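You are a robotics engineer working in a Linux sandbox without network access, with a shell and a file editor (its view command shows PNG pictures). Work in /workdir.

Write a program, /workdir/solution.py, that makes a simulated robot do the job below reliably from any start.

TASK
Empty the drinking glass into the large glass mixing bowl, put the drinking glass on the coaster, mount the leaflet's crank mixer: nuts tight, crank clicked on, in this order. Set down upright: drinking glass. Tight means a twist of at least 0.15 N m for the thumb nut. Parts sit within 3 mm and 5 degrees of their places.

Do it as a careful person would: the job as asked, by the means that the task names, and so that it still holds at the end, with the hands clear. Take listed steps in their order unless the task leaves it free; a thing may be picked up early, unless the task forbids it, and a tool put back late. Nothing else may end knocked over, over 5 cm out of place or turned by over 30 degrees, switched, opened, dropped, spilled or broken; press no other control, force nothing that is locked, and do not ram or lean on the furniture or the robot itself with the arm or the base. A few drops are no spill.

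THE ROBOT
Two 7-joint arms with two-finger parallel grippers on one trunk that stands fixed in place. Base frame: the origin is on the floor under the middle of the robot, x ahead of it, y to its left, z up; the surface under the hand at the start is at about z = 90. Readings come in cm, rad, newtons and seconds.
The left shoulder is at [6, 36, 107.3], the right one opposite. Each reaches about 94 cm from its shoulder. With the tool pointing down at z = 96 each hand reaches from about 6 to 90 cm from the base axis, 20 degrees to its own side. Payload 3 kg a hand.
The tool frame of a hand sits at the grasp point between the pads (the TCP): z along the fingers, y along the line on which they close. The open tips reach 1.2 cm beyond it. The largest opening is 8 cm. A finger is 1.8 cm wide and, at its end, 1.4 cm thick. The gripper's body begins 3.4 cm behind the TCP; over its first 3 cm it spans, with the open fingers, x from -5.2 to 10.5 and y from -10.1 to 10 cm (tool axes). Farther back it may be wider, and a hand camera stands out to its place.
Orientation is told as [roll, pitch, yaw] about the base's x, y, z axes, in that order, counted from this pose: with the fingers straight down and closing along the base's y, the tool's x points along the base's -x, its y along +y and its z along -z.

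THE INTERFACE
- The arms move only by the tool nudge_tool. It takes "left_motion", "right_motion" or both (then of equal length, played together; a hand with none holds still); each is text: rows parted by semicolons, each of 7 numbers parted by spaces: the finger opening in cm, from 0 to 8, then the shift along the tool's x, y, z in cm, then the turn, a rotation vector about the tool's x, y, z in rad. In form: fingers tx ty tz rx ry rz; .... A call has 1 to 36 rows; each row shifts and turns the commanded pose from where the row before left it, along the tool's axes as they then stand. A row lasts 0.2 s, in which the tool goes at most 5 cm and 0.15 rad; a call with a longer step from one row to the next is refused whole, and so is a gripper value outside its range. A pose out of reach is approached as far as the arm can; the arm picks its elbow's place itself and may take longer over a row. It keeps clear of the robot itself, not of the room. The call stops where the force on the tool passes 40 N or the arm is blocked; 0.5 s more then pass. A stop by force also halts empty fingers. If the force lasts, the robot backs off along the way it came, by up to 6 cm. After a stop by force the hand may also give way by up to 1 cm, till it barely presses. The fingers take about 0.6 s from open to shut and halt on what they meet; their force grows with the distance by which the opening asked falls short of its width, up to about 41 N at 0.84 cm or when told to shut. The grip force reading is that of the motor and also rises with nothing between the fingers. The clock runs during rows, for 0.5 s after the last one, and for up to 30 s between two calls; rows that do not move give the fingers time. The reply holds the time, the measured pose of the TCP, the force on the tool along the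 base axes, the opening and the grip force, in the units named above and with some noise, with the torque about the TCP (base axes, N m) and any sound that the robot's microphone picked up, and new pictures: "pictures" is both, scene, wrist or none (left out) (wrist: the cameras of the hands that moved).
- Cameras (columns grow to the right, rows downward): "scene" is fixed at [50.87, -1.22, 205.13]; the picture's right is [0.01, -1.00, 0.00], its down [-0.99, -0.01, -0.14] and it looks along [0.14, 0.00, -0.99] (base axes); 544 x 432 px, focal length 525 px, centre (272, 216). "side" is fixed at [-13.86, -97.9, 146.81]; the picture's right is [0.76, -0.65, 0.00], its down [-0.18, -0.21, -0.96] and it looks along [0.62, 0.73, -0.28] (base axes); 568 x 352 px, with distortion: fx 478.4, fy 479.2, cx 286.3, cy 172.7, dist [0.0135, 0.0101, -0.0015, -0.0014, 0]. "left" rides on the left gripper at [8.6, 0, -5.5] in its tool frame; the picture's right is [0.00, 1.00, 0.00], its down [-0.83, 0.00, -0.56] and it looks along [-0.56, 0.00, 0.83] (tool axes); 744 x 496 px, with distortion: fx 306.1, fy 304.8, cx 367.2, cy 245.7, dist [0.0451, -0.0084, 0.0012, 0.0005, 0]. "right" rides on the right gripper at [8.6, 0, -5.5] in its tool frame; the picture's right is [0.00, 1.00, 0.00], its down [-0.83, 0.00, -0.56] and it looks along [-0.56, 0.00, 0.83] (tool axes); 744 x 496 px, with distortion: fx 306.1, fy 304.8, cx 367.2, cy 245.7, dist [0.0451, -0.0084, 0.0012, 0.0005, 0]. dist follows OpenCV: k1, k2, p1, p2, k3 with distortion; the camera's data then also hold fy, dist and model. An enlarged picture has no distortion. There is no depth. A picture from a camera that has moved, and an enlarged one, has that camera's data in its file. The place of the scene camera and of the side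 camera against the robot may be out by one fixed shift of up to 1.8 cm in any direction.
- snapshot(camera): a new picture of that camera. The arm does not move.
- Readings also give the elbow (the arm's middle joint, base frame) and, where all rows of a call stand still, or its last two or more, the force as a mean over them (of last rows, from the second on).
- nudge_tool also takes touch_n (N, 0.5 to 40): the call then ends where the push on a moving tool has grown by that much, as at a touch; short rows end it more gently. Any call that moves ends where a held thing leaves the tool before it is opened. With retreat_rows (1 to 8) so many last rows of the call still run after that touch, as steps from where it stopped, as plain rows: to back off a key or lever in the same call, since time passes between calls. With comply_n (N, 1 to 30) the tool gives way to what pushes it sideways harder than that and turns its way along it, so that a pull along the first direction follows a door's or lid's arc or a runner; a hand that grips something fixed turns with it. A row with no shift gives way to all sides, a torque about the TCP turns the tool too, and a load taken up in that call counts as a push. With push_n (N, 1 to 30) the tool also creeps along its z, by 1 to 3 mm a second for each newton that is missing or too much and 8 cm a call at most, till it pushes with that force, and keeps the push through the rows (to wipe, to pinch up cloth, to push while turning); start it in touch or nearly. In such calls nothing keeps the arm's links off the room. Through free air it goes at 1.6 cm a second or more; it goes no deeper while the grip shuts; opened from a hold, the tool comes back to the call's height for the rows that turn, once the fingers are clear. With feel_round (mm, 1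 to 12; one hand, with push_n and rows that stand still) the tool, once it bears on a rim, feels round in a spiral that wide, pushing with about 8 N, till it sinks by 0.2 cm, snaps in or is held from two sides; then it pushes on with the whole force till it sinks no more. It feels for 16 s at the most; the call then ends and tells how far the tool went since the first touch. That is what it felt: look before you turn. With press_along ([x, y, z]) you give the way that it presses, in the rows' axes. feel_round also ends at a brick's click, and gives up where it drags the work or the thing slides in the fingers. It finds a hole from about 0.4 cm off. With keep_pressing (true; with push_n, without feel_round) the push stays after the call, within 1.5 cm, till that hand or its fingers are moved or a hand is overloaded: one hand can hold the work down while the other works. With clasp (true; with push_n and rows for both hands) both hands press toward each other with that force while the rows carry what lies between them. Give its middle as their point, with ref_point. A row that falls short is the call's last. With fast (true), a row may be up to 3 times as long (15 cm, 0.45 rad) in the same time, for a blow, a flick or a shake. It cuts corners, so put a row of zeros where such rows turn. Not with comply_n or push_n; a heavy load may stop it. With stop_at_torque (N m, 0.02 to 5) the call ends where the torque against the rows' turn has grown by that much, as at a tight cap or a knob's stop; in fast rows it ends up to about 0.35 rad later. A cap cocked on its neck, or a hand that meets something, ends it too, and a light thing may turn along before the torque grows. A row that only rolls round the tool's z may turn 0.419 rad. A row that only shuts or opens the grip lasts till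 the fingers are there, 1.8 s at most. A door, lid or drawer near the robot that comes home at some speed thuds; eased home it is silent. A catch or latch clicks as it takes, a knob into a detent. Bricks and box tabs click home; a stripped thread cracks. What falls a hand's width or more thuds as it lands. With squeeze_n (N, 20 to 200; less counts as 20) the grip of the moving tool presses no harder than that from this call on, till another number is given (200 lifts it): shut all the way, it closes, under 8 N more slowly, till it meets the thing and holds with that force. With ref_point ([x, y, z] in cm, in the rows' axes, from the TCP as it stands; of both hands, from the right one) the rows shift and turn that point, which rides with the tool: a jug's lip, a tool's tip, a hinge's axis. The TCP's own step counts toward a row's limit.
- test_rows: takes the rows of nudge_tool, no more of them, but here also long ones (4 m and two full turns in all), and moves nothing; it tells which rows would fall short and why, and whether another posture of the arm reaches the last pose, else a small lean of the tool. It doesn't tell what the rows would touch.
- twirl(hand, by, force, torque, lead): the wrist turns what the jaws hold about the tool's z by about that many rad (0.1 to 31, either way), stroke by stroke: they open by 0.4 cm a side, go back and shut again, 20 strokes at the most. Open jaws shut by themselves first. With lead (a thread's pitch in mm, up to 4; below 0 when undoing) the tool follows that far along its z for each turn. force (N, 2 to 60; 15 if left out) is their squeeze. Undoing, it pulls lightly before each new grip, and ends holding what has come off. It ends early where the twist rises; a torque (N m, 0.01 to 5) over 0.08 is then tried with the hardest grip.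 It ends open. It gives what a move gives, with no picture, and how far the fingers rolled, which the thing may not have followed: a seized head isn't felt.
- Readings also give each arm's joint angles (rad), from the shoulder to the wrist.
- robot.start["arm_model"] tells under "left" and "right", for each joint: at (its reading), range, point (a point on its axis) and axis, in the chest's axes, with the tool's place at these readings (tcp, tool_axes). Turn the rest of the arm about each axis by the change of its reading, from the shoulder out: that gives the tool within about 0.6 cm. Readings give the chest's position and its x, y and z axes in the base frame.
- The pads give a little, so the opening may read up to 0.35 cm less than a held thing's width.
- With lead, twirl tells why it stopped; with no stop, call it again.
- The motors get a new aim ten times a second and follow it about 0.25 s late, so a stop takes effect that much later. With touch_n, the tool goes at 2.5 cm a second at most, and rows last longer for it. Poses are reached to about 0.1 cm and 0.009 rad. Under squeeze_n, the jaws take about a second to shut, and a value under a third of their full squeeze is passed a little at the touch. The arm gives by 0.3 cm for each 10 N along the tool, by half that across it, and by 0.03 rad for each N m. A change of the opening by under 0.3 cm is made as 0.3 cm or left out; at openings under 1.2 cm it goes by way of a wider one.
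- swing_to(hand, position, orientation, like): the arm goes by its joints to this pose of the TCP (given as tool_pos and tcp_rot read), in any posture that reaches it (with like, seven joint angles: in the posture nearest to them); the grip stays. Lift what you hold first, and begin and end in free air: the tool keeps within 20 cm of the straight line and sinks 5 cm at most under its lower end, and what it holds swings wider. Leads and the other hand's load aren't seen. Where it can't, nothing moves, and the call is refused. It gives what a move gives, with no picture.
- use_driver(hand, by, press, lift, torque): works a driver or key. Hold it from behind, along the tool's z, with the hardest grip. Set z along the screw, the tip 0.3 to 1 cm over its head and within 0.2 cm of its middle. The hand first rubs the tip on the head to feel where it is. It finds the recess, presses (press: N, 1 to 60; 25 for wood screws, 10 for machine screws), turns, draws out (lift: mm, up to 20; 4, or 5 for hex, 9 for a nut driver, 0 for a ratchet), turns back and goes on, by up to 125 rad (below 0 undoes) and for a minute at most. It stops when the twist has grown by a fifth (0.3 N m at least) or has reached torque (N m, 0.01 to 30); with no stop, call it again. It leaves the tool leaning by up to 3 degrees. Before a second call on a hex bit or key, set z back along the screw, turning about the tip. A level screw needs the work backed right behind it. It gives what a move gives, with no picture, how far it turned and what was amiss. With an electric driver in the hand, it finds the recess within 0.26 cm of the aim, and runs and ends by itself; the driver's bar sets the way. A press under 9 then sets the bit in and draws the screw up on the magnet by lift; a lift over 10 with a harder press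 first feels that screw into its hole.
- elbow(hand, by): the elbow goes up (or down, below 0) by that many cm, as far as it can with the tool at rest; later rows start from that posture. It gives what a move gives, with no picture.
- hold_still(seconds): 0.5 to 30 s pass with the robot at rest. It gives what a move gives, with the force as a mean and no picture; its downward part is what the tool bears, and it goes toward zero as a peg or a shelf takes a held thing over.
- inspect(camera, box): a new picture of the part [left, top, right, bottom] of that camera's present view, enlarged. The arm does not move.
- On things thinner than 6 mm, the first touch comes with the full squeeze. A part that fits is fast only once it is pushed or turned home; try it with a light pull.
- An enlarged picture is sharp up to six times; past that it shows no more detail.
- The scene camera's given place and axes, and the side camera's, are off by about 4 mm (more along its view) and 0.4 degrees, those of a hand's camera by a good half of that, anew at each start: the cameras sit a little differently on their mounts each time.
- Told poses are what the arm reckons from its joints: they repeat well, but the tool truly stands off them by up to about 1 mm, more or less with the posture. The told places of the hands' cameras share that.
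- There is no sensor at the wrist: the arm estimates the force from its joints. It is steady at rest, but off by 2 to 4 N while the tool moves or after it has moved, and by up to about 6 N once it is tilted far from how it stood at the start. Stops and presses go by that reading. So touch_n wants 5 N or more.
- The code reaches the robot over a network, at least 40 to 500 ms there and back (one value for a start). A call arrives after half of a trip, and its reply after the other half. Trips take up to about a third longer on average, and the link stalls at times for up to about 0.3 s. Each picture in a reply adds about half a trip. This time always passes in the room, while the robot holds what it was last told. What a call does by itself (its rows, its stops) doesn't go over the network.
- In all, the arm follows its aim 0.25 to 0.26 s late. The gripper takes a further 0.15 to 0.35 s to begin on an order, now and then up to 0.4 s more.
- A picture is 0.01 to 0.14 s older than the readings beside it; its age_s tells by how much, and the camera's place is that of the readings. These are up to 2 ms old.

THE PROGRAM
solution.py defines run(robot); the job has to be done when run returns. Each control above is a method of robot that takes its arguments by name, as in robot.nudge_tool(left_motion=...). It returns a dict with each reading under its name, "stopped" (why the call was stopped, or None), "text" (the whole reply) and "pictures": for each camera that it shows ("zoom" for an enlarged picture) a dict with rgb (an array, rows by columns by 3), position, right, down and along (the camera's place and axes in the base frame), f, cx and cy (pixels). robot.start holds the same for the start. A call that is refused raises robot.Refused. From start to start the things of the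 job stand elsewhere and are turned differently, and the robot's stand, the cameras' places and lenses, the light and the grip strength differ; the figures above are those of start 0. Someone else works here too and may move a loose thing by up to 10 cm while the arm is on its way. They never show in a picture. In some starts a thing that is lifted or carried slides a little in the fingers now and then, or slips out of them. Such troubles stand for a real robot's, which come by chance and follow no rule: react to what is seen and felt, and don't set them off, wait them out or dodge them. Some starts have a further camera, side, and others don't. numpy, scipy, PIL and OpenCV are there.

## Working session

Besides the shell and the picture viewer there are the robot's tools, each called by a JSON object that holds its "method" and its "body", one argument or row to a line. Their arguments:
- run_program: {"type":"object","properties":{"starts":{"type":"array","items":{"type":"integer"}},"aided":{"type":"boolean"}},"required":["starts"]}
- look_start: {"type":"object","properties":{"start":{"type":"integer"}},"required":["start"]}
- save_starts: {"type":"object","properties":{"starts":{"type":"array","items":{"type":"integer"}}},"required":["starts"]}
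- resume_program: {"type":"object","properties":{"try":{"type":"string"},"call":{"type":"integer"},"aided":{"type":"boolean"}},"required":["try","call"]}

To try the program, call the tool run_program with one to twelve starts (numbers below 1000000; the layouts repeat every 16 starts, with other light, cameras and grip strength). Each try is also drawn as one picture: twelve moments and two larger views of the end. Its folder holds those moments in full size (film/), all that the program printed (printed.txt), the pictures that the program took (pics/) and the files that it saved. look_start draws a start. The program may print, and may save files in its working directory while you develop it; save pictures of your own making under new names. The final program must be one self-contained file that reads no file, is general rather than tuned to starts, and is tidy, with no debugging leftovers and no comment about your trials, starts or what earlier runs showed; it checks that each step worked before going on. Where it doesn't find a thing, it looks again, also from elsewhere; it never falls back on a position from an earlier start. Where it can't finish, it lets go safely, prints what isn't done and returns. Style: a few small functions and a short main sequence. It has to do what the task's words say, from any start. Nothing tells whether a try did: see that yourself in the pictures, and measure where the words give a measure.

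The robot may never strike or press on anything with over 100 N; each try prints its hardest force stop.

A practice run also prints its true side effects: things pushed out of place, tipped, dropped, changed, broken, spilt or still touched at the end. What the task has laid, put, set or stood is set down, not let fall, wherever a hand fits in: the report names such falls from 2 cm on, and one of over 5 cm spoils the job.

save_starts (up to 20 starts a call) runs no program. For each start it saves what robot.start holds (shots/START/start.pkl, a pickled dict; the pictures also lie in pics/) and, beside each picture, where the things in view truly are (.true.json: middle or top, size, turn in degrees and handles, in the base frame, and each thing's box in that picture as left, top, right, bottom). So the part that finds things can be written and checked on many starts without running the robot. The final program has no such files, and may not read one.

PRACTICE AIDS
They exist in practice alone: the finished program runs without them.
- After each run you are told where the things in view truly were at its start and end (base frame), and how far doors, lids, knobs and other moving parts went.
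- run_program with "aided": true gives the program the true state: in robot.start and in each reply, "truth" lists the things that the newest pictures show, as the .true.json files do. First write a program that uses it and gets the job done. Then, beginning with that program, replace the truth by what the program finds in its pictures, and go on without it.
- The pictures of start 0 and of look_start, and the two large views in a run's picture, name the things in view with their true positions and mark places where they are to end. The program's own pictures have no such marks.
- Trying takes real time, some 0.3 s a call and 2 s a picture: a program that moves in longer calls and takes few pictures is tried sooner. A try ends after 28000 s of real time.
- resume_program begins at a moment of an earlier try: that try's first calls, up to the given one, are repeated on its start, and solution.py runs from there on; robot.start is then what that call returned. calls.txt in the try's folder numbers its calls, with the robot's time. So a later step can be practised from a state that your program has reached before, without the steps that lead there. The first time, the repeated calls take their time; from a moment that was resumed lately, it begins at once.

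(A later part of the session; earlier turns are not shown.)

```bash
cd /workdir && cat src/c_vis.py src/d_find.py
```

```text
# ---------------------------------------------------------------- pictures

class View:
    """A picture with its camera's pose and the things that may hide others in it."""

    def __init__(self, picture, correction=np.eye(4), screens=()):
        self.camera = correction @ frame([picture[key] for key in ('right', 'down', 'along')], picture['position'])
        self.eye = place(self.camera)
        self.focal = np.array([picture['f'], picture.get('fy', picture['f'])])
        self.centre = np.array([picture['cx'], picture['cy']]) - 0.5
        self.lens = picture.get('dist', np.zeros(5))
        self.image = np.log(picture['rgb'].astype(np.float32) + 16)
        self.screens, self.layers = list(screens), {}

    def project(self, points):
        local = (points - self.eye) @ self.camera[:3, :3]
        x, y = np.moveaxis((local[..., :2] / np.maximum(local[..., 2:], 0.1)).clip(-2, 2), -1, 0)
        k1, k2, p1, p2, _ = self.lens
        r2 = x * x + y * y
        scale = 1 + k1 * r2 + k2 * r2 * r2 + 2 * (p1 * y + p2 * x)
        return (np.stack([x * scale + p2 * r2, y * scale + p1 * r2], -1) * self.focal + self.centre).astype(np.float32)

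    def sees(self, points, screens=()):
        pixels = self.project(points)
        seen = ((pixels > 2) & (pixels < np.array(self.image.shape[1::-1]) - 3)).all(1)
        for shape, pose in [*self.screens, *screens]:
            seen[seen] = ~shape.hides(apply(inv(pose), points[seen]), apply(inv(pose), self.eye), 0.06)
        return seen

    def sample(self, pixels, level=0):
        """The log colours at the pixels, blurred over some 2 ** (level / 2) of them."""
        if level not in self.layers:
            self.layers[level] = cv2.GaussianBlur(self.image, None, 0.7 * 2 ** (level / 2))
        return cv2.remap(self.layers[level], pixels, None, cv2.INTER_LINEAR, borderMode=cv2.BORDER_REPLICATE)


OFFSETS = np.arange(-13, 14)


def match_edges(shape, pose, view, spread, screens=()):
    """For each edge sample in view: its place, the direction across it, how far off the
    picture shows an edge, that edge's strength (0 to 1) and the length that the sample stands for."""
    index, on_outline = shape.outline(apply(inv(pose), view.eye))
    seen = view.sees(apply(pose, shape.edges[index, :3]), screens)
    edges, tones, on_outline = shape.edges[index[seen]], shape.tones[index[seen]], on_outline[seen]
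    if len(edges) < 3:
        return np.zeros((0, 9))
    points, tangents = apply(pose, edges[:, :3]), edges[:, 3:6] @ pose[:3, :3].T
    rays = points - view.eye
    across = np.cross(unit(rays), tangents)
    lengths = edges[:, 12] * norm(across, axis=1)
    across = unit(across) * np.sign((across * ((edges[:, 6:9] + edges[:, 9:12]) @ pose[:3, :3].T)).sum(1) + 1e-9)[:, None]
    pixel = np.median(rays @ view.camera[:3, 2]) / view.focal[0]
    step = max(spread / 4, 0.6 * pixel, 0.05 * (tones == RIM).any())
    lines = points[:, None] + OFFSETS[:, None] * step * across[:, None]
    level = int(max(0, 2 * np.log2(step / pixel / 0.7)))
    slide = 2 * step * tangents[:, None]
    before, after = view.sample(view.project(lines - slide), level), view.sample(view.project(lines + slide), level)
    colours = (before + after + view.sample(view.project(lines), level)) / 3
    change = colours[:, 4:] - colours[:, :-4]
    tone = np.where(on_outline | (tones == RIM), tones, PLAIN)[:, None]
    ridge = cv2.blur(colours.mean(2), (3, 1))
    ridge = cv2.morphologyEx(ridge, cv2.MORPH_BLACKHAT, np.ones((1, int(0.45 / step) * 2 + 3)))[:, 2:-2]
    response = np.select([tone == DARK, tone == RED, tone == RIM],
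                         [change.mean(2), change[..., 1] - change[..., 0], cv2.blur(ridge, (int(0.15 / step) * 2 + 1, 1))],
                         norm(change, axis=2) / 1.7)
    left, middle, right = response[:, :-2], response[:, 1:-1], response[:, 2:]
    contrast = (middle - 0.5 * norm(after - before, axis=2)[:, 3:-3] / 1.7).clip(0)
    strength = np.where((middle > left) & (middle >= right), contrast ** 2, 0)
    strength /= strength + np.where(tone == PLAIN, 0.07, 0.2) ** 2
    offsets = step * (OFFSETS[3:-3] + ((left - right) / (2 * (left + right - 2 * middle) - 1e-9)).clip(-0.5, 0.5))
    best = np.arange(len(points)), (strength * np.exp(-0.5 * (offsets / (6 * step)) ** 2)).argmax(1)
    return np.c_[points, across, offsets[best], strength[best], lengths]


def support(matches, tolerance):
    """The share of a shape's visible edges that the pictures bear out."""
    agree = matches[:, 7] * np.exp(-0.5 * (matches[:, 6] / tolerance) ** 2)
    return agree @ matches[:, 8] / (matches[:, 8].sum() + 2)


def fit(shape, guess, views, doubt, spreads=(0.5, 0.25, 0.12, 0.06), axes=None, screens=()):
    """The pose near guess that suits the views best, and its support.

    doubt: how far guess may be off along and about the axes (the base's, if none are given)."""
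    axes = shift(*place(guess)) if axes is None else axes
    change, pose = np.zeros(6), guess
    for spread in np.repeat(spreads, 2):
        matches = np.vstack([match_edges(shape, pose, view, spread, screens) for view in views])
        points, across = apply(inv(axes), matches[:, :3]), matches[:, 3:6] @ axes[:3, :3]
        slopes, step = np.c_[across, np.cross(points - change[:3], across)], np.zeros(6)
        for _ in range(4):
            left = matches[:, 6] - slopes @ step
            weights = matches[:, 7] * matches[:, 8] / (1 + (left / spread * 1.5) ** 2) ** 2 / spread ** 2
            prior = np.asarray(doubt, float) ** -2
            step = np.linalg.solve((slopes.T * weights) @ slopes + np.diag(prior),
                                   (slopes.T * weights) @ matches[:, 6] - prior * change)
        change = change + step
        pose = axes @ shift(*change[:3]) @ turn(change[3:]) @ inv(axes) @ guess
    matches[:, 6] -= slopes @ step
    return pose, support(matches, max(spreads[-1], 0.08))


# ---------------------------------------------------------------- finding things

CELL = 0.3
GRID = np.stack(np.meshgrid(np.arange(26, 116, CELL), np.arange(-72, 72, CELL), indexing='ij'), -1)


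def stands_out(colours, size, how):
    return cv2.morphologyEx(colours.mean(2), how, np.ones((int(size / CELL) | 1,) * 2))


CUES = {
    'dark': lambda c: stands_out(c, 6, cv2.MORPH_BLACKHAT) * 2.5 - 0.8,
    'line': lambda c: stands_out(c, 1.2, cv2.MORPH_BLACKHAT) * 5 - 0.2,
    'faint line': lambda c: stands_out(c, 1.2, cv2.MORPH_BLACKHAT) * 16 - 0.5,
    'busy': lambda c: stands_out(c, 1.6, cv2.MORPH_GRADIENT) * 12 - 1.6,
    'white': lambda c: c.mean(2) * 1.5 + 0.3,
    'red': lambda c: (c @ [1, -1, 0] - abs(c @ [0, 1, -1])) * 2.5,
    'tan': lambda c: c @ [2.5, 0, -2.5],
    'green': lambda c: np.where(abs(c @ [1, 0, -1]) < 0.3, c @ [-8, 16, -8] + 0.2, 0),
}


def overhead(views, z, cue):
    """A map of how strongly the views show a cue at height z."""
    points = np.dstack([GRID, np.full(GRID.shape[:2], z)])
    coarse = points[2::4, 2::4]
    total, count = 0, 0.5
    for view in views:
        seen = view.sees(coarse.reshape(-1, 3)).reshape(coarse.shape[:2]) & (norm(coarse - view.eye, axis=2) < 62)
        seen = cv2.resize(seen.astype(np.float32), GRID.shape[1::-1]) > 0.99
        colours = view.sample(view.project(points), 1)
        total = total + seen * CUES[cue](colours - np.median(colours[seen][::7], axis=0)).clip(0, 1)
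        count = count + seen
    return (total / count).astype(np.float32)


def peaks(chart, size, count, least=0.1):
    """Poses on the table where a map looks like a ring or disc (outer, inner radius) or a bar ([length, width])."""
    bar = isinstance(size, list)
    span = np.arange(-(reach := int((norm(size) / 2 if bar else size[0]) / CELL) + 6), reach + 1) * CELL
    x, y = np.meshgrid(span, span, indexing='ij')
    yaws = np.linspace(0, pi, int(size[0] * max(1, 2 / size[1])), endpoint=False) if bar else [0.0]
    scores = []
    for yaw in yaws:
        if bar:
            out = np.maximum(abs(x * cos(yaw) + y * sin(yaw)) - size[0] / 2, abs(y * cos(yaw) - x * sin(yaw)) - size[1] / 2)
        else:
            out = np.maximum(np.hypot(x, y) - size[0], size[1] - np.hypot(x, y))
        inside, around = (out <= 0) & (out > -2.5), (out > 0.3) & (out < 1.5)
        scores.append(cv2.filter2D(chart, -1, (inside / inside.sum() - around / around.sum()).astype(np.float32)))
    best, found = np.max(scores, 0), []
    while len(found) < count and best.max() > least:
        at = np.unravel_index(best.argmax(), best.shape)
        found.append(shift(*GRID[at], TABLE) @ turn(Z, yaws[int(np.argmax([score[at] for score in scores]))]))
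        best[norm(GRID - GRID[at], axis=2) < max(2, 0.3 * size[0])] = 0
    return found


class Thing:
    def __init__(self, kind, pose, score=1.0):
        self.kind, self.shape, self.pose, self.score = kind, SHAPES[kind], pose, score

    def settle(self, things):
        """Lets the thing rest on the table or a board, and gives a round one a level y axis."""
        points = apply(self.pose, self.shape.corners)
        heights = points[:, 2] - TABLE
        for board in [thing for thing in things if 'board' in thing.kind and 'board' not in self.kind]:
            heights -= 0.8 * (abs(apply(inv(board.pose), points)[:, :2]) < board.shape.corners.max(0)[:2]).all(1)
        if abs(heights.min()) < 0.7 and not self.hangs:
            self.pose = shift(z=-heights.min()) @ self.pose
        if self.kind == 'beater' and not self.hangs:
            self.pose = self.pose @ turn(Z, heading(-self.pose[2]))

    @property
    def hangs(self):
        return self.kind == 'beater' and self.pose[2, 2] > 0.7

    @property
    def at(self):
        return place(self.pose)

    @property
    def middle(self):
        return apply(self.pose, self.shape.cloud.mean(0))


def all_ways(pose, count):
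    return [turn(Z, angle) @ pose for angle in np.arange(count) * 2 * pi / count]


# For each kind: the cue that shows it, at what height and size, the number of places to try,
# the poses that it may have there, and how far it may then be off in height and in tilt.
LOOKS = {
    'bowl': [('line', 10.2, (11.5, 10.9), 2, [shift()], 0.15, 0.003)],
    'side bowl': [('line', 8.9, (10, 9.4), 4, [shift()], 0.15, 0.003)],
    'leaflet': [('faint line', 0, [42, 1], 8, [turn(Z, -pi / 2) @ shift(9.65, y) for y in range(-13, 14)], 0.1, 0.003)],
    'mixer board': [('green', 0.8, [34, 23], 3, all_ways(shift(), 2), 0.1, 0.003)],
    'crank board': [('green', 0.8, [15, 13], 4, all_ways(shift(), 4), 0.1, 0.003)],
    'bridge': [('white', 3, [21.6, 4.8], 5, [shift(x, 0, 2.8) for x in range(-5, 6)], 0.5, 0.03)],
    'gearbox': [('red', 1.3, [19.2, 4], 3, [shift(z=0.6)], 0.5, 0.03)],
    'glass': [('line', 10.8, (4.25, 3.7), 4, [shift(z=0.2)], 0.3, 0.003)],
    'coaster': [('tan', 0.6, (4.8, 0), 4, [shift()], 0.1, 0.003)],
    'beater': [('dark', 1.9, (1.5, 0), 14, all_ways(shift(z=2.3) @ turn(Y, 1.5) @ shift(z=0.55), 16), 0.5, 0.1),
               ('dark', 11.2, (1.9, 0), 8, [shift(z=11.2), shift(z=10.4)], 0.5, 0.2)],
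    'crank': [('dark', 1.9, (1.5, 0), 14, all_ways(shift(-5.6, 0, 0.7), 18)
               + all_ways(shift(z=1.9) @ turn(X, 1.43) @ shift(-5.6, 0, -3), 18)
               + all_ways(shift(z=1.9) @ turn(X, -1.43) @ shift(-5.6, 0, -3), 18), 0.4, 0.08)],
    'nut': [('dark', 1.9, (1.5, 0), 14, [shift(z=0.6)], 0.5, 0.02)],
}


OPAQUE = ('leaflet', 'mixer board', 'bridge', 'gearbox')


def screens_of(things):
    return [(thing.shape, thing.pose) for thing in things if thing.kind in OPAQUE]


def best_views(views, point, count, screens):
    clear = [view for view in views if view.sees(point + np.eye(3) + 0.3 * Z, screens).all()]
    return sorted(clear, key=lambda view: norm(view.eye - point))[:count]


def candidates(kind, views, known, spots):
    """Fits of a kind at the places where its cue shows. spots keeps the places found for each cue."""
    shape, screens, rough = SHAPES[kind], screens_of(known), []
    for cue, z, size, count, poses, rise, tilt in LOOKS[kind]:
        if (key := (cue, z, str(size))) not in spots:
            spots[key] = peaks(overhead(views, TABLE + z, cue), size, count, 0.2 if cue == 'dark' else 0.02)
        for spot in spots[key]:
            near = best_views(views, place(spot) + z * Z, 5, screens if cue == 'dark' else ())
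            if len(near) < 2:
                continue
            guesses = sorted([spot @ pose for pose in poses], key=lambda guess: -support(np.vstack(
                [match_edges(shape, guess, view, 0.3) for view in near[:2]]), 0.3))
            doubt = [1.5, 1.5, rise, tilt, tilt, 0.2]
            rough += [(*fit(shape, guess, near[:3], doubt, (0.7, 0.35), screens=screens), near, doubt)
                      for guess in guesses[:3]]
    rough = [trial for trial in sorted(rough, key=lambda trial: -trial[1])
             if np.mean([view.sees(apply(trial[0], shape.edges[::5, :3]), screens) for view in trial[2]]) > 0.25]
    return [Thing(kind, *fit(shape, pose, near, doubt, (0.3, 0.2, 0.12), screens=screens))
            for pose, _, near, doubt in rough[:12 if kind == 'beater' else 6]]


# The kinds in the order of search, with how many of each there are and the support that a find needs.
SOUGHT = [{'bowl': (1, 0.25), 'side bowl': (2, 0.22)}, {'leaflet': (1, 0.3)}, {'mixer board': (1, 0.35)},
          {'crank board': (1, 0.4)}, {'bridge': (1, 0.45)}, {'gearbox': (1, 0.38)}, {'glass': (1, 0.3)},
          {'coaster': (1, 0.35)}, {'crank': (1, 0.4), 'nut': (2, 0.36), 'beater': (2, 0.25)}]


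def overlap(one, other):
    points = apply(inv(other.pose) @ one.pose, one.shape.edges[::3, :3])
    if one.kind == other.kind or 'bowl' in one.kind and 'bowl' in other.kind:
        return norm(one.middle - other.middle) < (2 if one.kind in ('nut', 'beater') else 10)
    return 'board' not in other.kind and other.shape.distance(points, 0) < -0.4


def find_things(views, known):
    """The known things and all others that the views show."""
    things, spots = list(known), {}
    for group in SOUGHT:
        lacking = lambda kind: sum(thing.kind == kind for thing in things) < group[kind][0]
        finds = [thing for kind in filter(lacking, group) for thing in candidates(kind, views, things, spots)]
        for thing in sorted(finds, key=lambda find: -find.score):
            if lacking(thing.kind) and thing.score > group[thing.kind][1] and not any(overlap(thing, other) for other in things):
                thing.settle(things)
                things.append(thing)
    return things


def find_clutter(views, things):
    """Points over whatever else lies on the table, and places where the table is bare."""
    busy = GRID[::3, ::3][overhead(views, TABLE + 1, 'busy')[::3, ::3] > 0.55]
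    unknown = busy[cKDTree(busy).query(busy, 8)[0][:, -1] < 2]
    for thing in things:
        distances = cKDTree(apply(thing.pose, thing.shape.cloud)[:, :2]).query(unknown)[0]
        unknown = unknown[distances > (2 if 'board' in thing.kind else 6)]
    taken = cKDTree(np.vstack([busy, *[apply(thing.pose, thing.shape.cloud)[:, :2] for thing in things]]))
    places = np.array(list(product(range(35, 56, 4), range(-32, 33, 4))))
    return np.vstack([np.c_[unknown, np.full(len(unknown), TABLE + z)] for z in (2, 4.5, 7)]), places[taken.query(places)[0] > 9]
```

```bash
cd /workdir && cat src/e_arm.py src/f_plan.py
```

```text
# ---------------------------------------------------------------- the arms

class Arm:
    """An arm with its kinematics, its camera and the thing that it holds."""

    def __init__(self, robot, side):
        start, model = robot.start, robot.start['arm_model'][side]
        chest = frame(start['chest axes'], start['chest position'])
        self.robot, self.side, self.sign = robot, side, 1 if side == 'left' else -1
        self.zero, self.limits = np.array(model['at']), np.array(model['range']) + [0.1, -0.1]
        self.limits[3, 0] = 0.6
        self.pivots, self.axes = apply(chest, model['point']), unit(np.array(model['axis'])) @ chest[:3, :3].T
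        self.twists = np.array([np.pad(np.cross(axis, [X, Y, Z, -pivot]).T, ((0, 1), (0, 0)))
                                for axis, pivot in zip(self.axes, self.pivots)])
        self.tip = chest @ frame(model['tool_axes'], model['tcp'])
        self.park = tool_pose((35, 45 * self.sign, 125))
        self.held, self.grip, self.opening, self.correction = None, None, 8.0, np.eye(4)
        self.read(start)

    def read(self, reply):
        self.reply, self.joints = reply, np.array(reply[self.side + '_joint angles'])
        self.pose = tool_pose(reply[self.side + '_tool_pos'], *reply[self.side + '_tcp_rot'][::-1])
        self.width = reply[self.side + '_opening']
        if self.held:
            self.held.pose = self.pose @ self.grip
        return reply

    def forward(self, joints):
        """The tool's pose and each joint's pivot and axis."""
        angles = (joints - self.zero)[:, None, None]
        turns = np.eye(4) + sin(angles) * self.twists + (1 - cos(angles)) * self.twists @ self.twists
        links = np.array(list(accumulate(turns, np.matmul)))
        pivots, axes = np.einsum('nij,knj->kni', links[:, :3, :3], [self.pivots, self.axes])
        return links[-1] @ self.tip, pivots + links[:, :3, 3], axes

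    def solve(self, goal, joints):
        """The joint angles with which the arm comes to goal from these, or None."""
        for _ in range(14):
            pose, pivots, axes = self.forward(joints)
            error = np.r_[(place(goal) - place(pose)) / 30, rotvec(goal, pose)]
            if norm(error) < 0.003:
                return joints
            slopes = np.c_[np.cross(axes, place(pose) - pivots) / 30, axes]
            free = (2 * abs(self.limits.T - joints).min(0)).clip(0.05, 1)[:, None] * slopes
            step = free @ np.linalg.solve(slopes.T @ free + 1e-3 * np.eye(6), error * min(1, 0.4 / norm(error)))
            joints = (joints + step).clip(*self.limits.T)

    def stretch(self, tool):
        """How far the wrist is from the shoulder."""
        return norm(apply(tool, -21 * Z) - self.pivots[0])

    def send(self, rows, **options):
        text = '; '.join(' '.join(f'{value:.4f}' for value in (self.opening, *row)) for row in rows)
        return self.read(self.robot.nudge_tool(**{self.side + '_motion': text}, pictures='none', **options))

    def move(self, *way, step=4.0, angle=0.12, **options):
        """Goes through the poses. Tells whether it came through without a stop."""
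        poses = [self.pose]
        for pose in way:
            poses += between(poses[-1], pose, step, angle)
        rows = [[*place(change), *rotvec(change)] for change in inv(poses[:-1]) @ poses[1:]]
        for first in range(0, len(rows), 36):
            if self.send(rows[first:first + 36], **options)['stopped']:
                return False
        return norm(place(self.pose) - place(way[-1])) < 1.5

    def go(self, *way, **options):
        if not self.move(*way, **options):
            raise Trouble(f"the {self.side} arm fell short: {self.reply['stopped'] or 'out of reach'}")

    def set_fingers(self, opening):
        self.opening = min(opening, 8)
        self.send(np.zeros((1, 6)))

    def snapshot(self):
        return self.robot.snapshot(camera=self.side)['pictures'][self.side]

    def view(self, picture):
        screens = [(fingers(round(self.width, 1)), self.pose)]
        return View(picture, self.pose @ self.correction @ inv(self.pose), screens)

    def calibrate(self, shots):
        """Finds the camera's true place from pictures of the open fingers, each with the tool's pose."""
        views = [View(picture, inv(pose)) for picture, pose in shots]
        seen, _ = fit(OPEN_PADS, np.eye(4), views, [0.3] * 3 + [0.004] * 3, (0.3, 0.15, 0.07, 0.03), shift(*views[0].eye))
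        self.correction = inv(seen)


# ---------------------------------------------------------------- planning

# pose: of the tool in the part's frame. mounts: whether the part can be fitted from this hold.
Grasp = namedtuple('Grasp', 'pose width opening cost mounts aside')
# poses: those that a part may take in the frame of the base. depth: how far above them it hovers first.
Seat = namedtuple('Seat', 'base poses depth')
Plan = namedtuple('Plan', 'arm grasp way entry')
ALL_ROUND = range(0, 360, 15)
REACH = 80.5


def either_side(middle, *offsets):
    return sorted({sign * middle + side * offset for offset in (0, *offsets) for sign in (1, -1) for side in (1, -1)})


def grasps(point, width, spins, leans, skews=(0,), backs=(0,), cost=0.0, mounts=False, spare=1.6, aside=0.0):
    """Ways to close on a point of a part. The hand is spun about the part's z, skewed about x,
    leans about its line of closing (degrees) and stands back along its fingers."""
    spins, skews, leans = [[(turn(axis, radians(angle)), angle) for angle in angles]
                           for axis, angles in ((Z, spins), (X, skews), (Y, leans))]
    centre, tips = shift(*point), [turn(Y, pi) @ shift(z=-back) for back in backs]
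    return [Grasp(centre @ spun @ skewed @ leaning @ tip, width, min(width + spare, 8),
                  cost + min(abs(skew), abs(skew - 90)) / 60 + (tip[2, 3] - backs[0]) / 2 + mounts * abs(lean) / 100, mounts, aside)
            for (spun, _), (skewed, skew), (leaning, lean), tip in product(spins, skews, leans, tips)]


@lru_cache
def grasps_of(kind):
    level, across = [angle + 90 for angle in either_side(90, 10, 20)], either_side(90, *range(7, 57, 7))
    if kind == 'glass':
        return sum([grasps((0, 0, 8.1), 7.8, ALL_ROUND, (0, 6, 12), mounts=True, aside=side) for side in (3.1, -3.1)], [])
    if kind == 'bridge':
        return sum([grasps((x, 0, -0.1), 4.8, (0, 180), either_side(0, 20), cost=abs(x) / 8, mounts=True, spare=2.2)
                    for x in (0, 5, -5)], [])
    if kind == 'gearbox':
        return (grasps((0, 0, 2.1), 4, (0, 180), either_side(0, 15), mounts=True, spare=2)
                + grasps((0, 0, 4.7), 1, ALL_ROUND, either_side(0, 20), cost=0.5, mounts=True))
    if kind == 'nut':
        return (grasps((0, 0, 1.45), 2.65, range(0, 360, 10), [0], mounts=True, spare=1.3)
                + grasps((0, 0, 1.1), 2.65, ALL_ROUND, either_side(20, 10), backs=[0.6], spare=1.3))
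    if kind == 'crank':
        return (grasps((0, 0, 1.5), 2.2, (0, 180), [0], mounts=True)
                + grasps((5.6, 0, 3.6), 2.35, either_side(90, 10, 20), either_side(75, 8, 16, 24, 32), backs=(0.3, 0.6))
                + sum([grasps(point, width, (90, -90), across, (80, 90, 100), (0.3, 0.6), 0.3)
                       for point, width in (((2.9, 0, 0.55), 1.1), ((0, 0, 0.95), 1.9), ((5.6, 0, 2.3), 4.6))], []))
    return (sum([grasps((0, 0, z), 1.4, ALL_ROUND, either_side(lean), backs=[0.3 * (lean > 0)], mounts=True)
                 for lean, z in ((0, 1.95), (10, 1.8), (20, 1.85), (40, 1.8), (55, 1.7), (65, 1.65), (72, 1.6))], [])
            + grasps((0, 0, 0.1), 3.7, level, across, either_side(0, 10, 20), (0.2, 0.7), 0.1, spare=1.3)
            + grasps((0, 0, 1.5), 1.4, level, across, either_side(0, 12), [0.6], 0.5)
            + grasps((0, 0, -2.65), 0.5, level, either_side(90, 7, 14), either_side(0, 12), [0.6], 0.4, spare=2)
            + grasps((0, 0, -0.5), 1.8, (0, 180), across, range(69, 112, 7), [2.0], 0.7, spare=1.4)
            + sum([grasps((0, 0, z), 2.8, level, across, either_side(0, 9, 18, 27, 36, 45), (0.4, 0.8), 0.3, spare=2)
                   for z in (-6.9, -8)], []))


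class Room:
    """Points on all that is in the way, and the test of moves against them."""

    def __init__(self, things, clutter):
        self.points = np.vstack([clutter, *[apply(thing.pose, thing.shape.cloud) for thing in things]])
        self.tree = cKDTree(self.points)
        self.ceiling = 2 + max(apply(thing.pose, thing.shape.corners)[:, 2].max() for thing in things if thing.kind != 'leaflet')

    def gap(self, shape, pose):
        corners = apply(pose, shape.corners)
        low, high = corners.min(0), corners.max(0)
        if low[2] < TABLE:
            return -1
        near = self.points[self.tree.query_ball_point((low + high) / 2, norm(high - low) / 2 + 1)]
        return shape.distance(apply(inv(pose), near[near[:, 2] > low[2] - 2]), min(1.5, low[2] - TABLE))

    def hand_gap(self, tool, opening):
        return self.gap(PALM, tool) if self.gap(fingers(opening), tool) > 0.14 else -1

    def arm_gap(self, arm, joints):
        tool, pivots, _ = arm.forward(joints)
        balls = np.r_[[apply(tool, -21 * Z)], np.linspace(pivots[5], pivots[3], 6)]
        return np.minimum(self.tree.query(balls)[0], balls[:, 2] - TABLE).min() - 6.5

    def trace(self, arm, joints, way, opening, load=None, least=0.25):
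        """The joint angles at the end of a way of tool poses, or None if it is blocked or out of reach.

        load: the shape of what is held and its pose in the hand."""
        legs = [between(*pair, 1.8, 0.12) for pair in zip(way, way[1:])]
        for pose in [pose for leg in legs for pose in leg[::-3][::-1]]:
            joints = arm.solve(pose, joints)
            if joints is None or joints[5] < 0.2 or self.arm_gap(arm, joints) < 0:
                return None
        for pose in sum(legs, [])[::-1]:
            if self.hand_gap(pose, opening) < least or load and self.gap(load[0], pose @ load[1]) < 0.1:
                return None
        return joints

    def raised(self, arm, tool, load=None):
        """The pose above tool at which the hand and its load pass over everything, drawn in to be in reach."""
        corners = np.vstack([PALM.corners, 1.5 * Z, *([apply(load[1], load[0].corners)] if load else [])])
        tool = shift(z=max(0, self.ceiling - apply(tool, corners)[:, 2].min())) @ tool
        inward = unit((arm.pivots[0] - place(tool)) * [1, 1, 0])
        return shift(*inward * max(0, arm.stretch(tool) - 79) * 1.15) @ tool

    def route(self, arm, joints, start, end, opening, load=None, least=0.25):
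        """A way over the top from one tool pose to another and the joint angles at its end, or None."""
        first, last = self.raised(arm, start, load), self.raised(arm, end, load)
        middle = (place(first) + place(last) + place(arm.park)) / 3 * [1, 1, 0] + Z * max(first[2, 3], last[2, 3])
        for yaw in (None, 0, pi / 2, -pi / 2):
            via = [] if yaw is None else [self.raised(arm, tool_pose(middle, yaw), load)]
            way = [start, first, *via, last, end]
            if (reached := self.trace(arm, joints, way, opening, load, least)) is not None:
                return way[1:], reached


def entries(tool, part_pose, grasp):
    """Ways by which the open hand may come to a grasp, as shifts of the tool."""
    along = tool[:3, 2]
    if grasp.aside:
        aside = np.cross(tool[:3, 1], -part_pose[:3, 2]) * grasp.aside
        return [[aside + 5 * Z, aside]]
    ways = [[-5 * along], [-3 * along], [-10 * along]]
    if abs(tool[2, 1]) < 0.2 and along[2] > -0.95:
        ways += [[4 * Z], [(0.5 * Z - 7 * unit(along * [1, 1, 0])), 0.5 * Z]]
    return ways


def plan_entry(room, arm, part, grasp, least):
    """The way to a hover near the part, the way on to the grasp and the joint angles there, or None."""
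    tool = part.pose @ grasp.pose
    for steps in entries(tool, part.pose, grasp):
        entry = [shift(*step) @ tool for step in steps] + [tool]
        if room.hand_gap(entry[0], grasp.opening) > least and arm.stretch(entry[0]) < REACH:
            route = room.route(arm, arm.joints, arm.pose, entry[0], grasp.opening, None, least)
            if route and (joints := room.trace(arm, route[1], entry, grasp.opening, None, least)) is not None:
                return route[0], entry, joints


def plan_lift(room, arm, joints, tool, part, grip, width, least):
    """The way up with a part, if need be first sideways, and the joint angles then, or None."""
    slides = [[1.3 * Z, (reach * cos(angle), reach * sin(angle), 1.3)] for reach in (3, 6, 10, 14) for angle in radians(ALL_ROUND)]
    for steps in [[10.5 * Z if part.hangs else 2.5 * Z], *slides]:
        lift = [shift(*step) @ tool for step in steps]
        if min(room.hand_gap(lift[-1], width), room.gap(part.shape, lift[-1] @ grip) + least - 0.1) > least:
            lift.append(room.raised(arm, lift[-1], (part.shape, grip)))
            if (reached := room.trace(arm, joints, [lift[0], *lift], width, (part.shape, grip), least)) is not None:
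                return lift, reached


def release_opening(grasp):
    return min(grasp.width + 1, 8)


def plan_delivery(room, arm, joints, start, shape, grip, grasp, seats, suits=None):
    """The seat, the part's pose on it and the way to a hover over that, or None."""
    opening, ranked = release_opening(grasp), []
    for seat in seats:
        for pose in seat.poses:
            tool = seat.base.pose @ pose @ inv(grip)
            way = [shift(z=seat.depth) @ tool, tool, *[shift(*step) @ tool for step in entries(tool, tool @ grip, grasp)[0][::-1]]]
            if max(map(arm.stretch, way)) < REACH and (gap := room.hand_gap(tool, opening)) > 0.3:
                ranked.append((norm(rotvec(tool, start)) / 3 - gap, seat, pose, way))
    for _, seat, pose, way in sorted(ranked, key=lambda choice: choice[0])[:14]:
        route = room.route(arm, joints, start, way[0], grasp.width, (shape, grip))
        if route and room.trace(arm, route[1], way, opening) is not None and (not suits or suits(seat, pose)):
            return seat, pose, route[0]


def open_grasps(room, arms, part, mounting):
    """The arms and grasps for a part that are in reach and clear of the table, handiest first."""
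    choices = [grasp for grasp in grasps_of(part.kind) if grasp.mounts >= mounting]
    tools = part.pose @ np.array([grasp.pose for grasp in choices])
    lowest = (tools[:, 2, :3] @ PALM.corners.T).min(1) + tools[:, 2, 3]
    efforts = [grasp.cost for grasp in choices] + tools[:, 2, 2] + 0.1 * tools[:, 0, 0] + abs(tools[:, 2, 1])
    ranked = []
    for arm in arms:
        stretch = norm(tools[:, :3, 3] - 21 * tools[:, :3, 2] - arm.pivots[0], axis=1)
        ranked += [(efforts[i] + max(0, stretch[i] - 60) / 40, arm, choices[i])
                   for i in np.flatnonzero((tools[:, 2, 2] < -0.3) & (lowest > TABLE + 0.3) & (stretch < REACH))]
    return [(arm, grasp) for _, arm, grasp in sorted(ranked, key=lambda choice: choice[0])]


def plan_move(room, choices, part, seats, suits=None, margins=(1.0, 0.6, 0.3)):
    """The first of the choices of arm and grasp that takes a part to one of the seats, with most room, or None."""
    gaps = {}
    for least in margins:
        tries = 0
        for arm, grasp in choices:
            if id(grasp) not in gaps:
                gaps[id(grasp)] = room.hand_gap(part.pose @ grasp.pose, grasp.opening)
            if gaps[id(grasp)] < least or (tries := tries + 1) > 10 and tries % 5:
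                continue
            if entry := plan_entry(room, arm, part, grasp, least):
                grip = inv(grasp.pose)
                lift = plan_lift(room, arm, entry[2], entry[1][-1], part, grip, grasp.width, least)
                if lift and plan_delivery(room, arm, lift[1], lift[0][-1], part.shape, grip, grasp, seats, suits):
                    return Plan(arm, grasp, *entry[:2])
            if tries > 80:
                break


def plan_pour(room, arm, glass, bowl):
    """The way to the bowl and the tool poses that tip the glass over it, away from the camera, or None."""
    load, tilts = (glass.shape, arm.grip), np.arange(0, 105, 4)
    lip = shift(-4.06, 0, -10.8) @ turn(Z, -heading(-arm.grip[0]))
    inward = unit((arm.pivots[0] - bowl.at) * [1, 1, 0])
    for rise, draw, swing in product((0, 1.5, 3, 4.5), (0, 2.5, 5), radians([-60, -45, -75, -30, -90, 60, 45, 75])):
        way = [shift(*bowl.at + inward * (draw + np.interp(tilt, (0, 30), (6, 0)))
                     + Z * np.interp(tilt, (0, 65), (23.5, 15 + rise))) @ turn(Z, heading(inward) + swing)
               @ turn(Y, radians(tilt)) @ lip @ inv(arm.grip) for tilt in tilts]
        if room.hand_gap(way[-1], 8) > 1 and (route := room.route(arm, arm.joints, arm.pose, way[0], 8, load)):
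            if room.trace(arm, route[1], way, 8, load, 1) is not None:
                return route[0], way
```

```bash
cd /workdir && cat dev/lib.py dev/pl1.py dev/det2.py; ls runs dev
```

```text
import glob, json, os, sys, time, pickle
SRC = ''.join(open(f).read() for f in sorted(glob.glob('/workdir/src/[a-z]_*.py')))
exec(compile(SRC, 'solution', 'exec'))
np.set_printoptions(precision=3, suppress=True, linewidth=200)
def load(path):
    path = path.replace('.png', '').replace('.json', '')
    p = json.load(open(path + '.json'))
    p = {k: (np.array(v, float) if isinstance(v, list) else v) for k, v in p.items()}
    p['rgb'] = cv2.imread(path + '.png')[:, :, ::-1].copy()
    return p
def save(name, *ims, cols=None):
    cols = cols or len(ims)
    ims = [np.dstack([i] * 3) if i.ndim == 2 else i for i in ims]
    rows = [ims[i:i + cols] for i in range(0, len(ims), cols)]
    out = []
    for r in rows:
        h = max(i.shape[0] for i in r)
        out.append(np.hstack([np.pad(i, ((0, h - i.shape[0]), (0, 0), (0, 0))) for i in r]))
    w = max(i.shape[1] for i in out)
    cv2.imwrite('/workdir/pics/' + name + '.png', np.vstack([np.pad(i, ((0, 0), (0, w - i.shape[1]), (0, 0))) for i in out])[:, :, ::-1].astype(np.uint8))
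def rundir(s): return glob.glob(f'/workdir/runs/00[56]_start{s}')[0]
def truth(s): return json.load(open(rundir(s) + '/truth.json'))
def rgb_of(view): return (np.exp(view.image) - 16).clip(0, 255).astype(np.uint8)
def overlay(view, items, k=1, im=None, spread=0.06, crop=None, hidden=False):
    if im is None: im = cv2.resize(rgb_of(view), None, fx=k, fy=k, interpolation=cv2.INTER_CUBIC)
    allp = []
    for shape, pose in items:
        m = match_edges(shape, pose, view, spread)
        if hidden:
            for u in (view.project(apply(pose, shape.cloud)) + .5) * k - .5: cv2.circle(im, tuple((u * 16).astype(int)), 10, (0, 200, 255), -1, cv2.LINE_AA, 4)
        if not len(m): continue
        uv = (view.project(m[:, :3]) + .5) * k - .5; allp.append(uv)
        for u, r in zip(uv, m):
            ok = r[7] * np.exp(-.5 * (r[6] / max(spread, .08)) ** 2) > .4
            cv2.circle(im, tuple((u * 16).astype(int)), 14, (0, 255, 0) if ok else (255, 0, 255), -1, cv2.LINE_AA, 4)
    if crop and allp:
        u = np.vstack(allp); a = np.maximum(u.min(0) - crop, 0).astype(int); b = (u.max(0) + crop).astype(int)
        im = im[a[1]:b[1], a[0]:b[0]]
    return im
def fitto(im, w, h):
    k = min(w / im.shape[1], h / im.shape[0]); im = cv2.resize(im, None, fx=k, fy=k, interpolation=cv2.INTER_AREA)[:h, :w]
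    return np.pad(im, ((0, h - im.shape[0]), (0, w - im.shape[1]), (0, 0)))
def mount_of(pic, tool):
    return inv(tool) @ View(pic).camera
def describe(T):
    return f"{place(T).round(2)} yaw {np.degrees(heading(T[:3,0])):.1f} z {T[:3,2].round(3)}"
MOUNT = np.eye(4); MOUNT[:3] = np.transpose([[0, 1, 0], unit(np.array([-0.827, 0, -0.562])), unit(np.array([-0.562, 0, 0.827])), [8.555, 0, -5.405]])
def tool_of(pic): return View(pic).camera @ inv(MOUNT)
def calib(pics, B=np.eye(4)):
    V = [View(p, B @ inv(tool_of(p))) for p in pics]
    A, sc = fit(OPEN_PADS, np.eye(4), V, [.3] * 3 + [.004] * 3, (.3, .15, .07, .03), shift(*place(MOUNT)))
    return inv(A) @ B, sc
def view_of(pic, C, g=8):
    T = tool_of(pic); return View(pic, T @ C @ inv(T), [(fingers(g), T)])
_cache = {}
def dataset(s):
    """survey views and zoom views of a layout"""
    if s in _cache: return _cache[s]
    fs = sorted(glob.glob(rundir(s) + '/pics/*.png'))[5:]
    sv, zv = [], []
    B = {k[1]: about(place(M), turn(x[3:6])) for k, (M, x) in pickle.load(open('/workdir/dev/cal1.pkl', 'rb')).items() if k[0] == s and os.environ.get('ROT')}
    C = {side: calib([load(f) for f in fs if side in os.path.basename(f)], B.get(side, np.eye(4)))[0] for side in ('left', 'right')}
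    for f in fs:
        b = os.path.basename(f)
        if 'left' in b: side = 'left'
        if 'right' in b: side = 'right'
        (zv if 'zoom' in b else sv).append(view_of(load(f), C[side]))
    _cache.clear(); _cache[s] = sv, zv
    return sv, zv
from lib import *
class Fake:
    def __init__(s, n): s.start = pickle.load(open(f'/workdir/shots/{n}/start.pkl', 'rb'))
def parked(n):
    arms = [Arm(Fake(n), side) for side in ('left', 'right')]
    for a in arms:
        for P in between(a.pose, a.park, 5, .2): a.joints = a.solve(P, a.joints)
        a.pose = a.park
    return arms
def scene(n):
    th = [Thing(*t) for t in pickle.load(open(f'/workdir/dev/things{n}.pkl', 'rb'))]
    for t in th: t.settle(th)
    f = f'/workdir/dev/clutter{n}.pkl'
    if not os.path.exists(f): pickle.dump(find_clutter(dataset(n)[0], th), open(f, 'wb'))
    return th, *pickle.load(open(f, 'rb'))
def gd(room, part, r):
    if not r: return 'NONE'
    g = r.grasp; T = part.pose @ g.pose
    return f"{r.arm.side[0]} w{g.width} c{g.cost:.1f} t{np.degrees(np.arccos(-T[2,2])):.0f} y{np.degrees(heading(-T[:3,0])):.0f} g{room.hand_gap(T, g.opening):.1f}"
if __name__ == '__main__':
  for n in map(int, sys.argv[1:]):
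    th, clutter, places = scene(n); arms = parked(n)
    get = lambda k: [t for t in th if t.kind == k]
    bowl = get('bowl')[0]; bridge = get('bridge')[0]; gear = get('gearbox')[0]
    table = Thing('coaster', shift(z=90)); out = []
    def do(part, seats, tag):
        t0 = time.time(); room = Room([t for t in th if t is not part], clutter)
        r = plan_move(room, open_grasps(room, arms, part, True), part, seats); txt = gd(room, part, r)
        if not r:
            spot = min(places, key=lambda p: norm(p - (38, 0)))
            rests = [shift(z=1.88) @ turn(Y, 1.5) @ shift(z=3)] if part.kind == 'beater' else [shift()]
            if part.kind == 'crank': rests.append(shift(z=-90) @ shift(*-part.at * [1, 1, 0]) @ part.pose)
            for k, rest in enumerate(rests):
                st = [Seat(table, [shift(*spot) @ P for P in all_ways(rest, 12)], 2)]
                r1 = plan_move(room, open_grasps(room, arms, part, False), part, st); txt = f'STAGE{k} ' + gd(room, part, r1)
                if r1: break
        part.pose = seats[0].base.pose @ seats[0].poses[0]
        if 'STAGE' in txt or tag in ('gear',) or time.time() - t0 > 2: out.append(f'{tag}: {txt} {time.time()-t0:.0f}s')
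    do(get('glass')[0], [Seat(get('coaster')[0], all_ways(shift(z=.6), 24), 2)], 'glass')
    do(bridge, [Seat(bowl, all_ways(turn(Z, pi / 2) @ shift(z=11.3), 2), 3)], 'bridge')
    for b, x in zip(sorted(get('beater'), key=lambda b: (not b.hangs, -b.at[1])), (HOLE, -HOLE)): do(b, [Seat(bridge, [shift(x) @ P for P in all_ways(shift(), 24)], 10.6)], 'beater')
    do(gear, [Seat(bridge, all_ways(shift(z=.65), 2), 3.2)], 'gear')
    for b, x in zip(get('nut'), (STUD, -STUD)): do(b, [Seat(gear, [shift(x) @ P for P in all_ways(shift(z=.4), 24)], 2.7)], 'nut')
    do(get('crank')[0], [Seat(gear, all_ways(shift(z=3.4), 2), 2.3)], 'crank')
    print(n, ' | '.join(out), flush=True)
from lib import *
NAMES = {'bowl': ['large glass mixing bowl'], 'side bowl': ['glass flour bowl', 'glass potato bowl'], 'leaflet': ['mixer leaflet'], 'bridge': ['mixer bridge'], 'glass': ['drinking glass'], 'nut': ['thumb nut']}
def err(th, T):
    lo, hi = th.shape.edges[:, :3].min(0), th.shape.edges[:, :3].max(0); c = apply(th.pose, (lo + hi) / 2)
    if th.kind == 'leaflet': c = th.at
    d = [norm((np.array(t.get('centre', t.get('top'))) - c)[:2]) for t in T if t['name'] in NAMES.get(th.kind, [th.kind])]
    return min(d) if d else -1
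if __name__ == '__main__':
  for s in map(int, sys.argv[1:]):
    sv, zv = dataset(s); T = truth(s)
    t0 = time.time()
    th = find_things(sv, [])
    pickle.dump([(t.kind, t.pose, t.score) for t in th], open(f'things{s}.pkl', 'wb'))
    print(s, '%.0fs' % (time.time() - t0), len(th), ' '.join('%s %.2f%s' % (t.kind[:6], t.score, '' if 0 <= err(t, T) < .45 else '(%.1f)' % err(t, T)) for t in th), flush=True)
dev:
base.py
bz.py
cal1.pkl
cal1.py
cal2.py
cal3.py
cal4.py
cal5.py
clutter0.pkl
clutter1.pkl
clutter10.pkl
clutter11.pkl
clutter12.pkl
clutter13.pkl
clutter14.pkl
clutter15.pkl
clutter2.pkl
clutter3.pkl
clutter4.pkl
clutter5.pkl
clutter6.pkl
clutter7.pkl
clutter8.pkl
clutter9.pkl
det1.py
det2.py
dims.py
exp.py
fit1.py
lay.py
lay2.py
lf.py
lib.py
mont.py
o1.txt
o2.txt
pl1.py
pl2.py
t1.py
t2.py
t3.py
t4.py
t5.py
things0.pkl
things1.pkl
things10.pkl
things11.pkl
things12.pkl
things13.pkl
things14.pkl
things15.pkl
things2.pkl
things3.pkl
things4.pkl
things5.pkl
things6.pkl
things7.pkl
things8.pkl
things9.pkl
top.py
util.py

runs:
002_start0
003_start12
004_start0
005_start0
005_start1
005_start2
005_start3
005_start5
005_start6
005_start7
005_start8
006_start10
006_start11
006_start12
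006_start13
006_start14
006_start15
006_start4
006_start9
007_start12
008_start12
009_start12
010_start12
011_start12
012_start12
013_start12
014_start0
014_start1
014_start2
014_start3
```

```bash
cd /workdir && ls runs/014_start0 runs/014_start0/pics | head -40; cat runs/014_start0/printed.txt | head -30; cat solution.py | head -80; cat dev/base.py | head -120
```

```text
runs/014_start0:
calls.txt
film
film.png
pics
pose_left_-45_45.pkl
pose_left_-90_60.pkl
pose_left_0_60.pkl
pose_left_0_90.pkl
pose_left_170_60.pkl
pose_left_90_60.pkl
pose_right_-45_45.pkl
pose_right_-90_60.pkl
pose_right_0_60.pkl
pose_right_0_90.pkl
pose_right_170_60.pkl
pose_right_90_60.pkl
printed.txt
solution.py

runs/014_start0/pics:
000_left.json
000_left.png
000_right.json
000_right.png
000_scene.json
000_scene.png
000_side.json
000_side.png
004_left.json
004_left.png
006_zoom.json
006_zoom.png
007_zoom.json
007_zoom.png
010_left.json
010_left.png
012_zoom.json
012_zoom.png
013_zoom.json
left 8.0 [ 30.01  25.09 111.95] [-0.001, 0.498, -0.002]
left 3.04 [ 30.02  25.1  111.95] [-0.001, 0.498, -0.002]
right 8.0 [ 29.99 -24.98 112.05] [0.002, 0.499, 0.002]
right 3.06 [ 29.99 -24.98 112.05] [0.002, 0.499, 0.002]
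import numpy as np, cv2, pickle
from scipy.spatial.transform import Rotation as Rot

R0 = np.diag([-1.0, 1.0, -1.0])

def rpy(roll=0.0, pitch=0.0, yaw=0.0):
    return Rot.from_euler('xyz', [roll, pitch, yaw]).as_matrix() @ R0

class Arm:
    def __init__(s, robot, side):
        s.robot, s.side = robot, side
        s.take(robot.start)
        s.p, s.R = s.mp.copy(), s.mR.copy()
        s.grip = 8.0
    def take(s, r):
        k = s.side + '_'
        s.mp = np.array(r[k + 'tool_pos'], float)
        s.mR = rpy(*r[k + 'tcp_rot'])
        s.f = np.array(r[k + 'ft_force']); s.m = np.array(r[k + 'moment'])
        s.opening = r[k + 'opening']; s.q = np.array(r[k + 'joint angles'])
        s.r = r
    def rows(s, way, step=4.0, turn=0.13):
        out = []
        p, R = s.p, s.R
        for P, Q, g in way:
            rv = Rot.from_matrix(R.T @ Q).as_rotvec()
            n = max(1, int(np.ceil(max(np.linalg.norm(P - p) / step, np.linalg.norm(rv) / turn))))
            d = (P - p) / n
            for i in range(n):
                out.append([g, *(R.T @ d), *(rv / n)])
                R = R @ Rot.from_rotvec(rv / n).as_matrix()
            p = P
        return out
    def send(s, rows, **kw):
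        kw.setdefault('pictures', 'none')
        t = '; '.join(' '.join('%.4f' % v for v in r) for r in rows)
        r = s.robot.nudge_tool(**{s.side + '_motion': t}, **kw)
        s.take(r)
        return r
    def go(s, p=None, R=None, grip=None, step=4.0, turn=0.13, **kw):
        p = s.p if p is None else np.array(p, float)
        R = s.R if R is None else R
        if grip is not None: s.grip = grip
        rows = s.rows([(p, R, s.grip)], step, turn)
        for i in range(0, len(rows), 36):
            r = s.send(rows[i:i + 36], **kw)
            if r['stopped']:
                s.p, s.R = s.mp.copy(), s.mR.copy()
                return r
        s.p, s.R = p, R
        if np.linalg.norm(s.mp - p) > 0.5: s.p, s.R = s.mp.copy(), s.mR.copy()
        return r
    def show(s, tag=''):
        print(tag, s.side, 'p', s.mp.round(2), 'cmd', s.p.round(2), 'rot', s.r[s.side + '_tcp_rot'], 'F', s.f, 'M', s.m, 'open', s.opening, s.r[s.side + '_finger_force'], 'q', s.q.round(2), s.r['stopped'], 't', s.r['clock'])

CAM_P = np.array([8.6, 0, -5.5])
def cam_pose(target, dist, az, el):
    """tool pose so that the hand camera looks at target from dist, heading az, looking down by el"""
    pitch = el - np.arctan2(0.826, 0.5637)
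    R = rpy(0, pitch, az)
    a = np.array([np.cos(el) * np.cos(az), np.cos(el) * np.sin(az), -np.sin(el)])
    c = np.array(target, float) - dist * a
    return c - R @ CAM_P, R

def project(pic, P):
    d = np.asarray(P, float) - pic['position']
    x, y, z = d @ pic['right'], d @ pic['down'], d @ pic['along']
    x, y = x / z, y / z
    if 'dist' in pic:
        k1, k2, p1, p2, k3 = pic['dist']
        r2 = x * x + y * y
        s = 1 + k1 * r2 + k2 * r2 * r2 + k3 * r2 ** 3
        x, y = x * s + 2 * p1 * x * y + p2 * (r2 + 2 * x * x), y * s + p1 * (r2 + 2 * y * y) + 2 * p2 * x * y
    return np.stack([pic['cx'] + pic['f'] * x, pic['cy'] + pic.get('fy', pic['f']) * y], -1)

def hand_cam(robot, arm):
    s = robot.start
    pic = s['pictures'][arm.side]
    R = rpy(*s[arm.side + '_tcp_rot']); p = np.array(s[arm.side + '_tool_pos'])
    out = {k: v for k, v in pic.items() if k != 'rgb'}
import numpy as np, cv2, pickle
from scipy.spatial.transform import Rotation as Rot

R0 = np.diag([-1.0, 1.0, -1.0])

def rpy(roll=0.0, pitch=0.0, yaw=0.0):
    return Rot.from_euler('xyz', [roll, pitch, yaw]).as_matrix() @ R0

class Arm:
    def __init__(s, robot, side):
        s.robot, s.side = robot, side
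        s.take(robot.start)
        s.p, s.R = s.mp.copy(), s.mR.copy()
        s.grip = 8.0
    def take(s, r):
        k = s.side + '_'
        s.mp = np.array(r[k + 'tool_pos'], float)
        s.mR = rpy(*r[k + 'tcp_rot'])
        s.f = np.array(r[k + 'ft_force']); s.m = np.array(r[k + 'moment'])
        s.opening = r[k + 'opening']; s.q = np.array(r[k + 'joint angles'])
        s.r = r
    def rows(s, way, step=4.0, turn=0.13):
        out = []
        p, R = s.p, s.R
        for P, Q, g in way:
            rv = Rot.from_matrix(R.T @ Q).as_rotvec()
            n = max(1, int(np.ceil(max(np.linalg.norm(P - p) / step, np.linalg.norm(rv) / turn))))
            d = (P - p) / n
            for i in range(n):
                out.append([g, *(R.T @ d), *(rv / n)])
                R = R @ Rot.from_rotvec(rv / n).as_matrix()
            p = P
        return out
    def send(s, rows, **kw):
        kw.setdefault('pictures', 'none')
        t = '; '.join(' '.join('%.4f' % v for v in r) for r in rows)
        r = s.robot.nudge_tool(**{s.side + '_motion': t}, **kw)
        s.take(r)
        return r
    def go(s, p=None, R=None, grip=None, step=4.0, turn=0.13, **kw):
        p = s.p if p is None else np.array(p, float)
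        R = s.R if R is None else R
        if grip is not None: s.grip = grip
        rows = s.rows([(p, R, s.grip)], step, turn)
        for i in range(0, len(rows), 36):
            r = s.send(rows[i:i + 36], **kw)
            if r['stopped']:
                s.p, s.R = s.mp.copy(), s.mR.copy()
                return r
        s.p, s.R = p, R
        if np.linalg.norm(s.mp - p) > 0.5: s.p, s.R = s.mp.copy(), s.mR.copy()
        return r
    def show(s, tag=''):
        print(tag, s.side, 'p', s.mp.round(2), 'cmd', s.p.round(2), 'rot', s.r[s.side + '_tcp_rot'], 'F', s.f, 'M', s.m, 'open', s.opening, s.r[s.side + '_finger_force'], 'q', s.q.round(2), s.r['stopped'], 't', s.r['clock'])

CAM_P = np.array([8.6, 0, -5.5])
def cam_pose(target, dist, az, el):
    """tool pose so that the hand camera looks at target from dist, heading az, looking down by el"""
    pitch = el - np.arctan2(0.826, 0.5637)
    R = rpy(0, pitch, az)
    a = np.array([np.cos(el) * np.cos(az), np.cos(el) * np.sin(az), -np.sin(el)])
    c = np.array(target, float) - dist * a
    return c - R @ CAM_P, R

def project(pic, P):
    d = np.asarray(P, float) - pic['position']
    x, y, z = d @ pic['right'], d @ pic['down'], d @ pic['along']
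    x, y = x / z, y / z
    if 'dist' in pic:
        k1, k2, p1, p2, k3 = pic['dist']
        r2 = x * x + y * y
        s = 1 + k1 * r2 + k2 * r2 * r2 + k3 * r2 ** 3
        x, y = x * s + 2 * p1 * x * y + p2 * (r2 + 2 * x * x), y * s + p1 * (r2 + 2 * y * y) + 2 * p2 * x * y
    return np.stack([pic['cx'] + pic['f'] * x, pic['cy'] + pic.get('fy', pic['f']) * y], -1)

def hand_cam(robot, arm):
    s = robot.start
    pic = s['pictures'][arm.side]
    R = rpy(*s[arm.side + '_tcp_rot']); p = np.array(s[arm.side + '_tool_pos'])
    out = {k: v for k, v in pic.items() if k != 'rgb'}
    out['position'] = arm.mp + arm.mR @ R.T @ (pic['position'] - p)
    for k in ('right', 'down', 'along'):
        out[k] = arm.mR @ R.T @ pic[k]
    return out

def zoom(robot, arm, P, half):
    c = hand_cam(robot, arm)
    u, v = project(c, P)
    w = half * c['f'] / ((np.array(P) - c['position']) @ c['along'])
    w = max(w, 62)
    box = [u - w, v - w / 1.5, u + w, v + w / 1.5]
    box = [int(max(0, box[0])), int(max(0, box[1])), int(min(744, box[2])), int(min(496, box[3]))]
    return robot.inspect(camera=arm.side, box=box)['pictures']['zoom']

def rot(v):
    return cv2.Rodrigues(np.array(v, float))[0]
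def rotvec(R):
    return Rot.from_matrix(R).as_rotvec()

class Kin:
    def __init__(s, start, side):
        m = start['arm_model'][side]
        s.at, s.lim = np.array(m['at']), np.array(m['range']); s.lim[3, 0] = 0.55
        s.pt = np.array(m['point']) + start['chest position']
        s.ax = np.array(m['axis']); s.ax /= np.linalg.norm(s.ax, axis=1)[:, None]
        s.tcp = np.array(m['tcp']) + start['chest position']
        s.R = np.array(m['tool_axes']).T
    def fk(s, q):
        R, t, pts, axs = np.eye(3), np.zeros(3), [], []
        for p, a, d in zip(s.pt, s.ax, q - s.at):
            pts.append(R @ p + t); axs.append(R @ a)
            Q = rot(a * d)
            t = t + R @ (p - Q @ p); R = R @ Q
        return R @ s.tcp + t, R @ s.R, np.array(pts), np.array(axs)
    def ik(s, p, R, q, its=30):
        q = q.copy()
        for _ in range(its):
            P, Q, pts, axs = s.fk(q)
            e = np.r_[(p - P) / 30, cv2.Rodrigues(R @ Q.T)[0].ravel()]
            n = np.linalg.norm(e)
```

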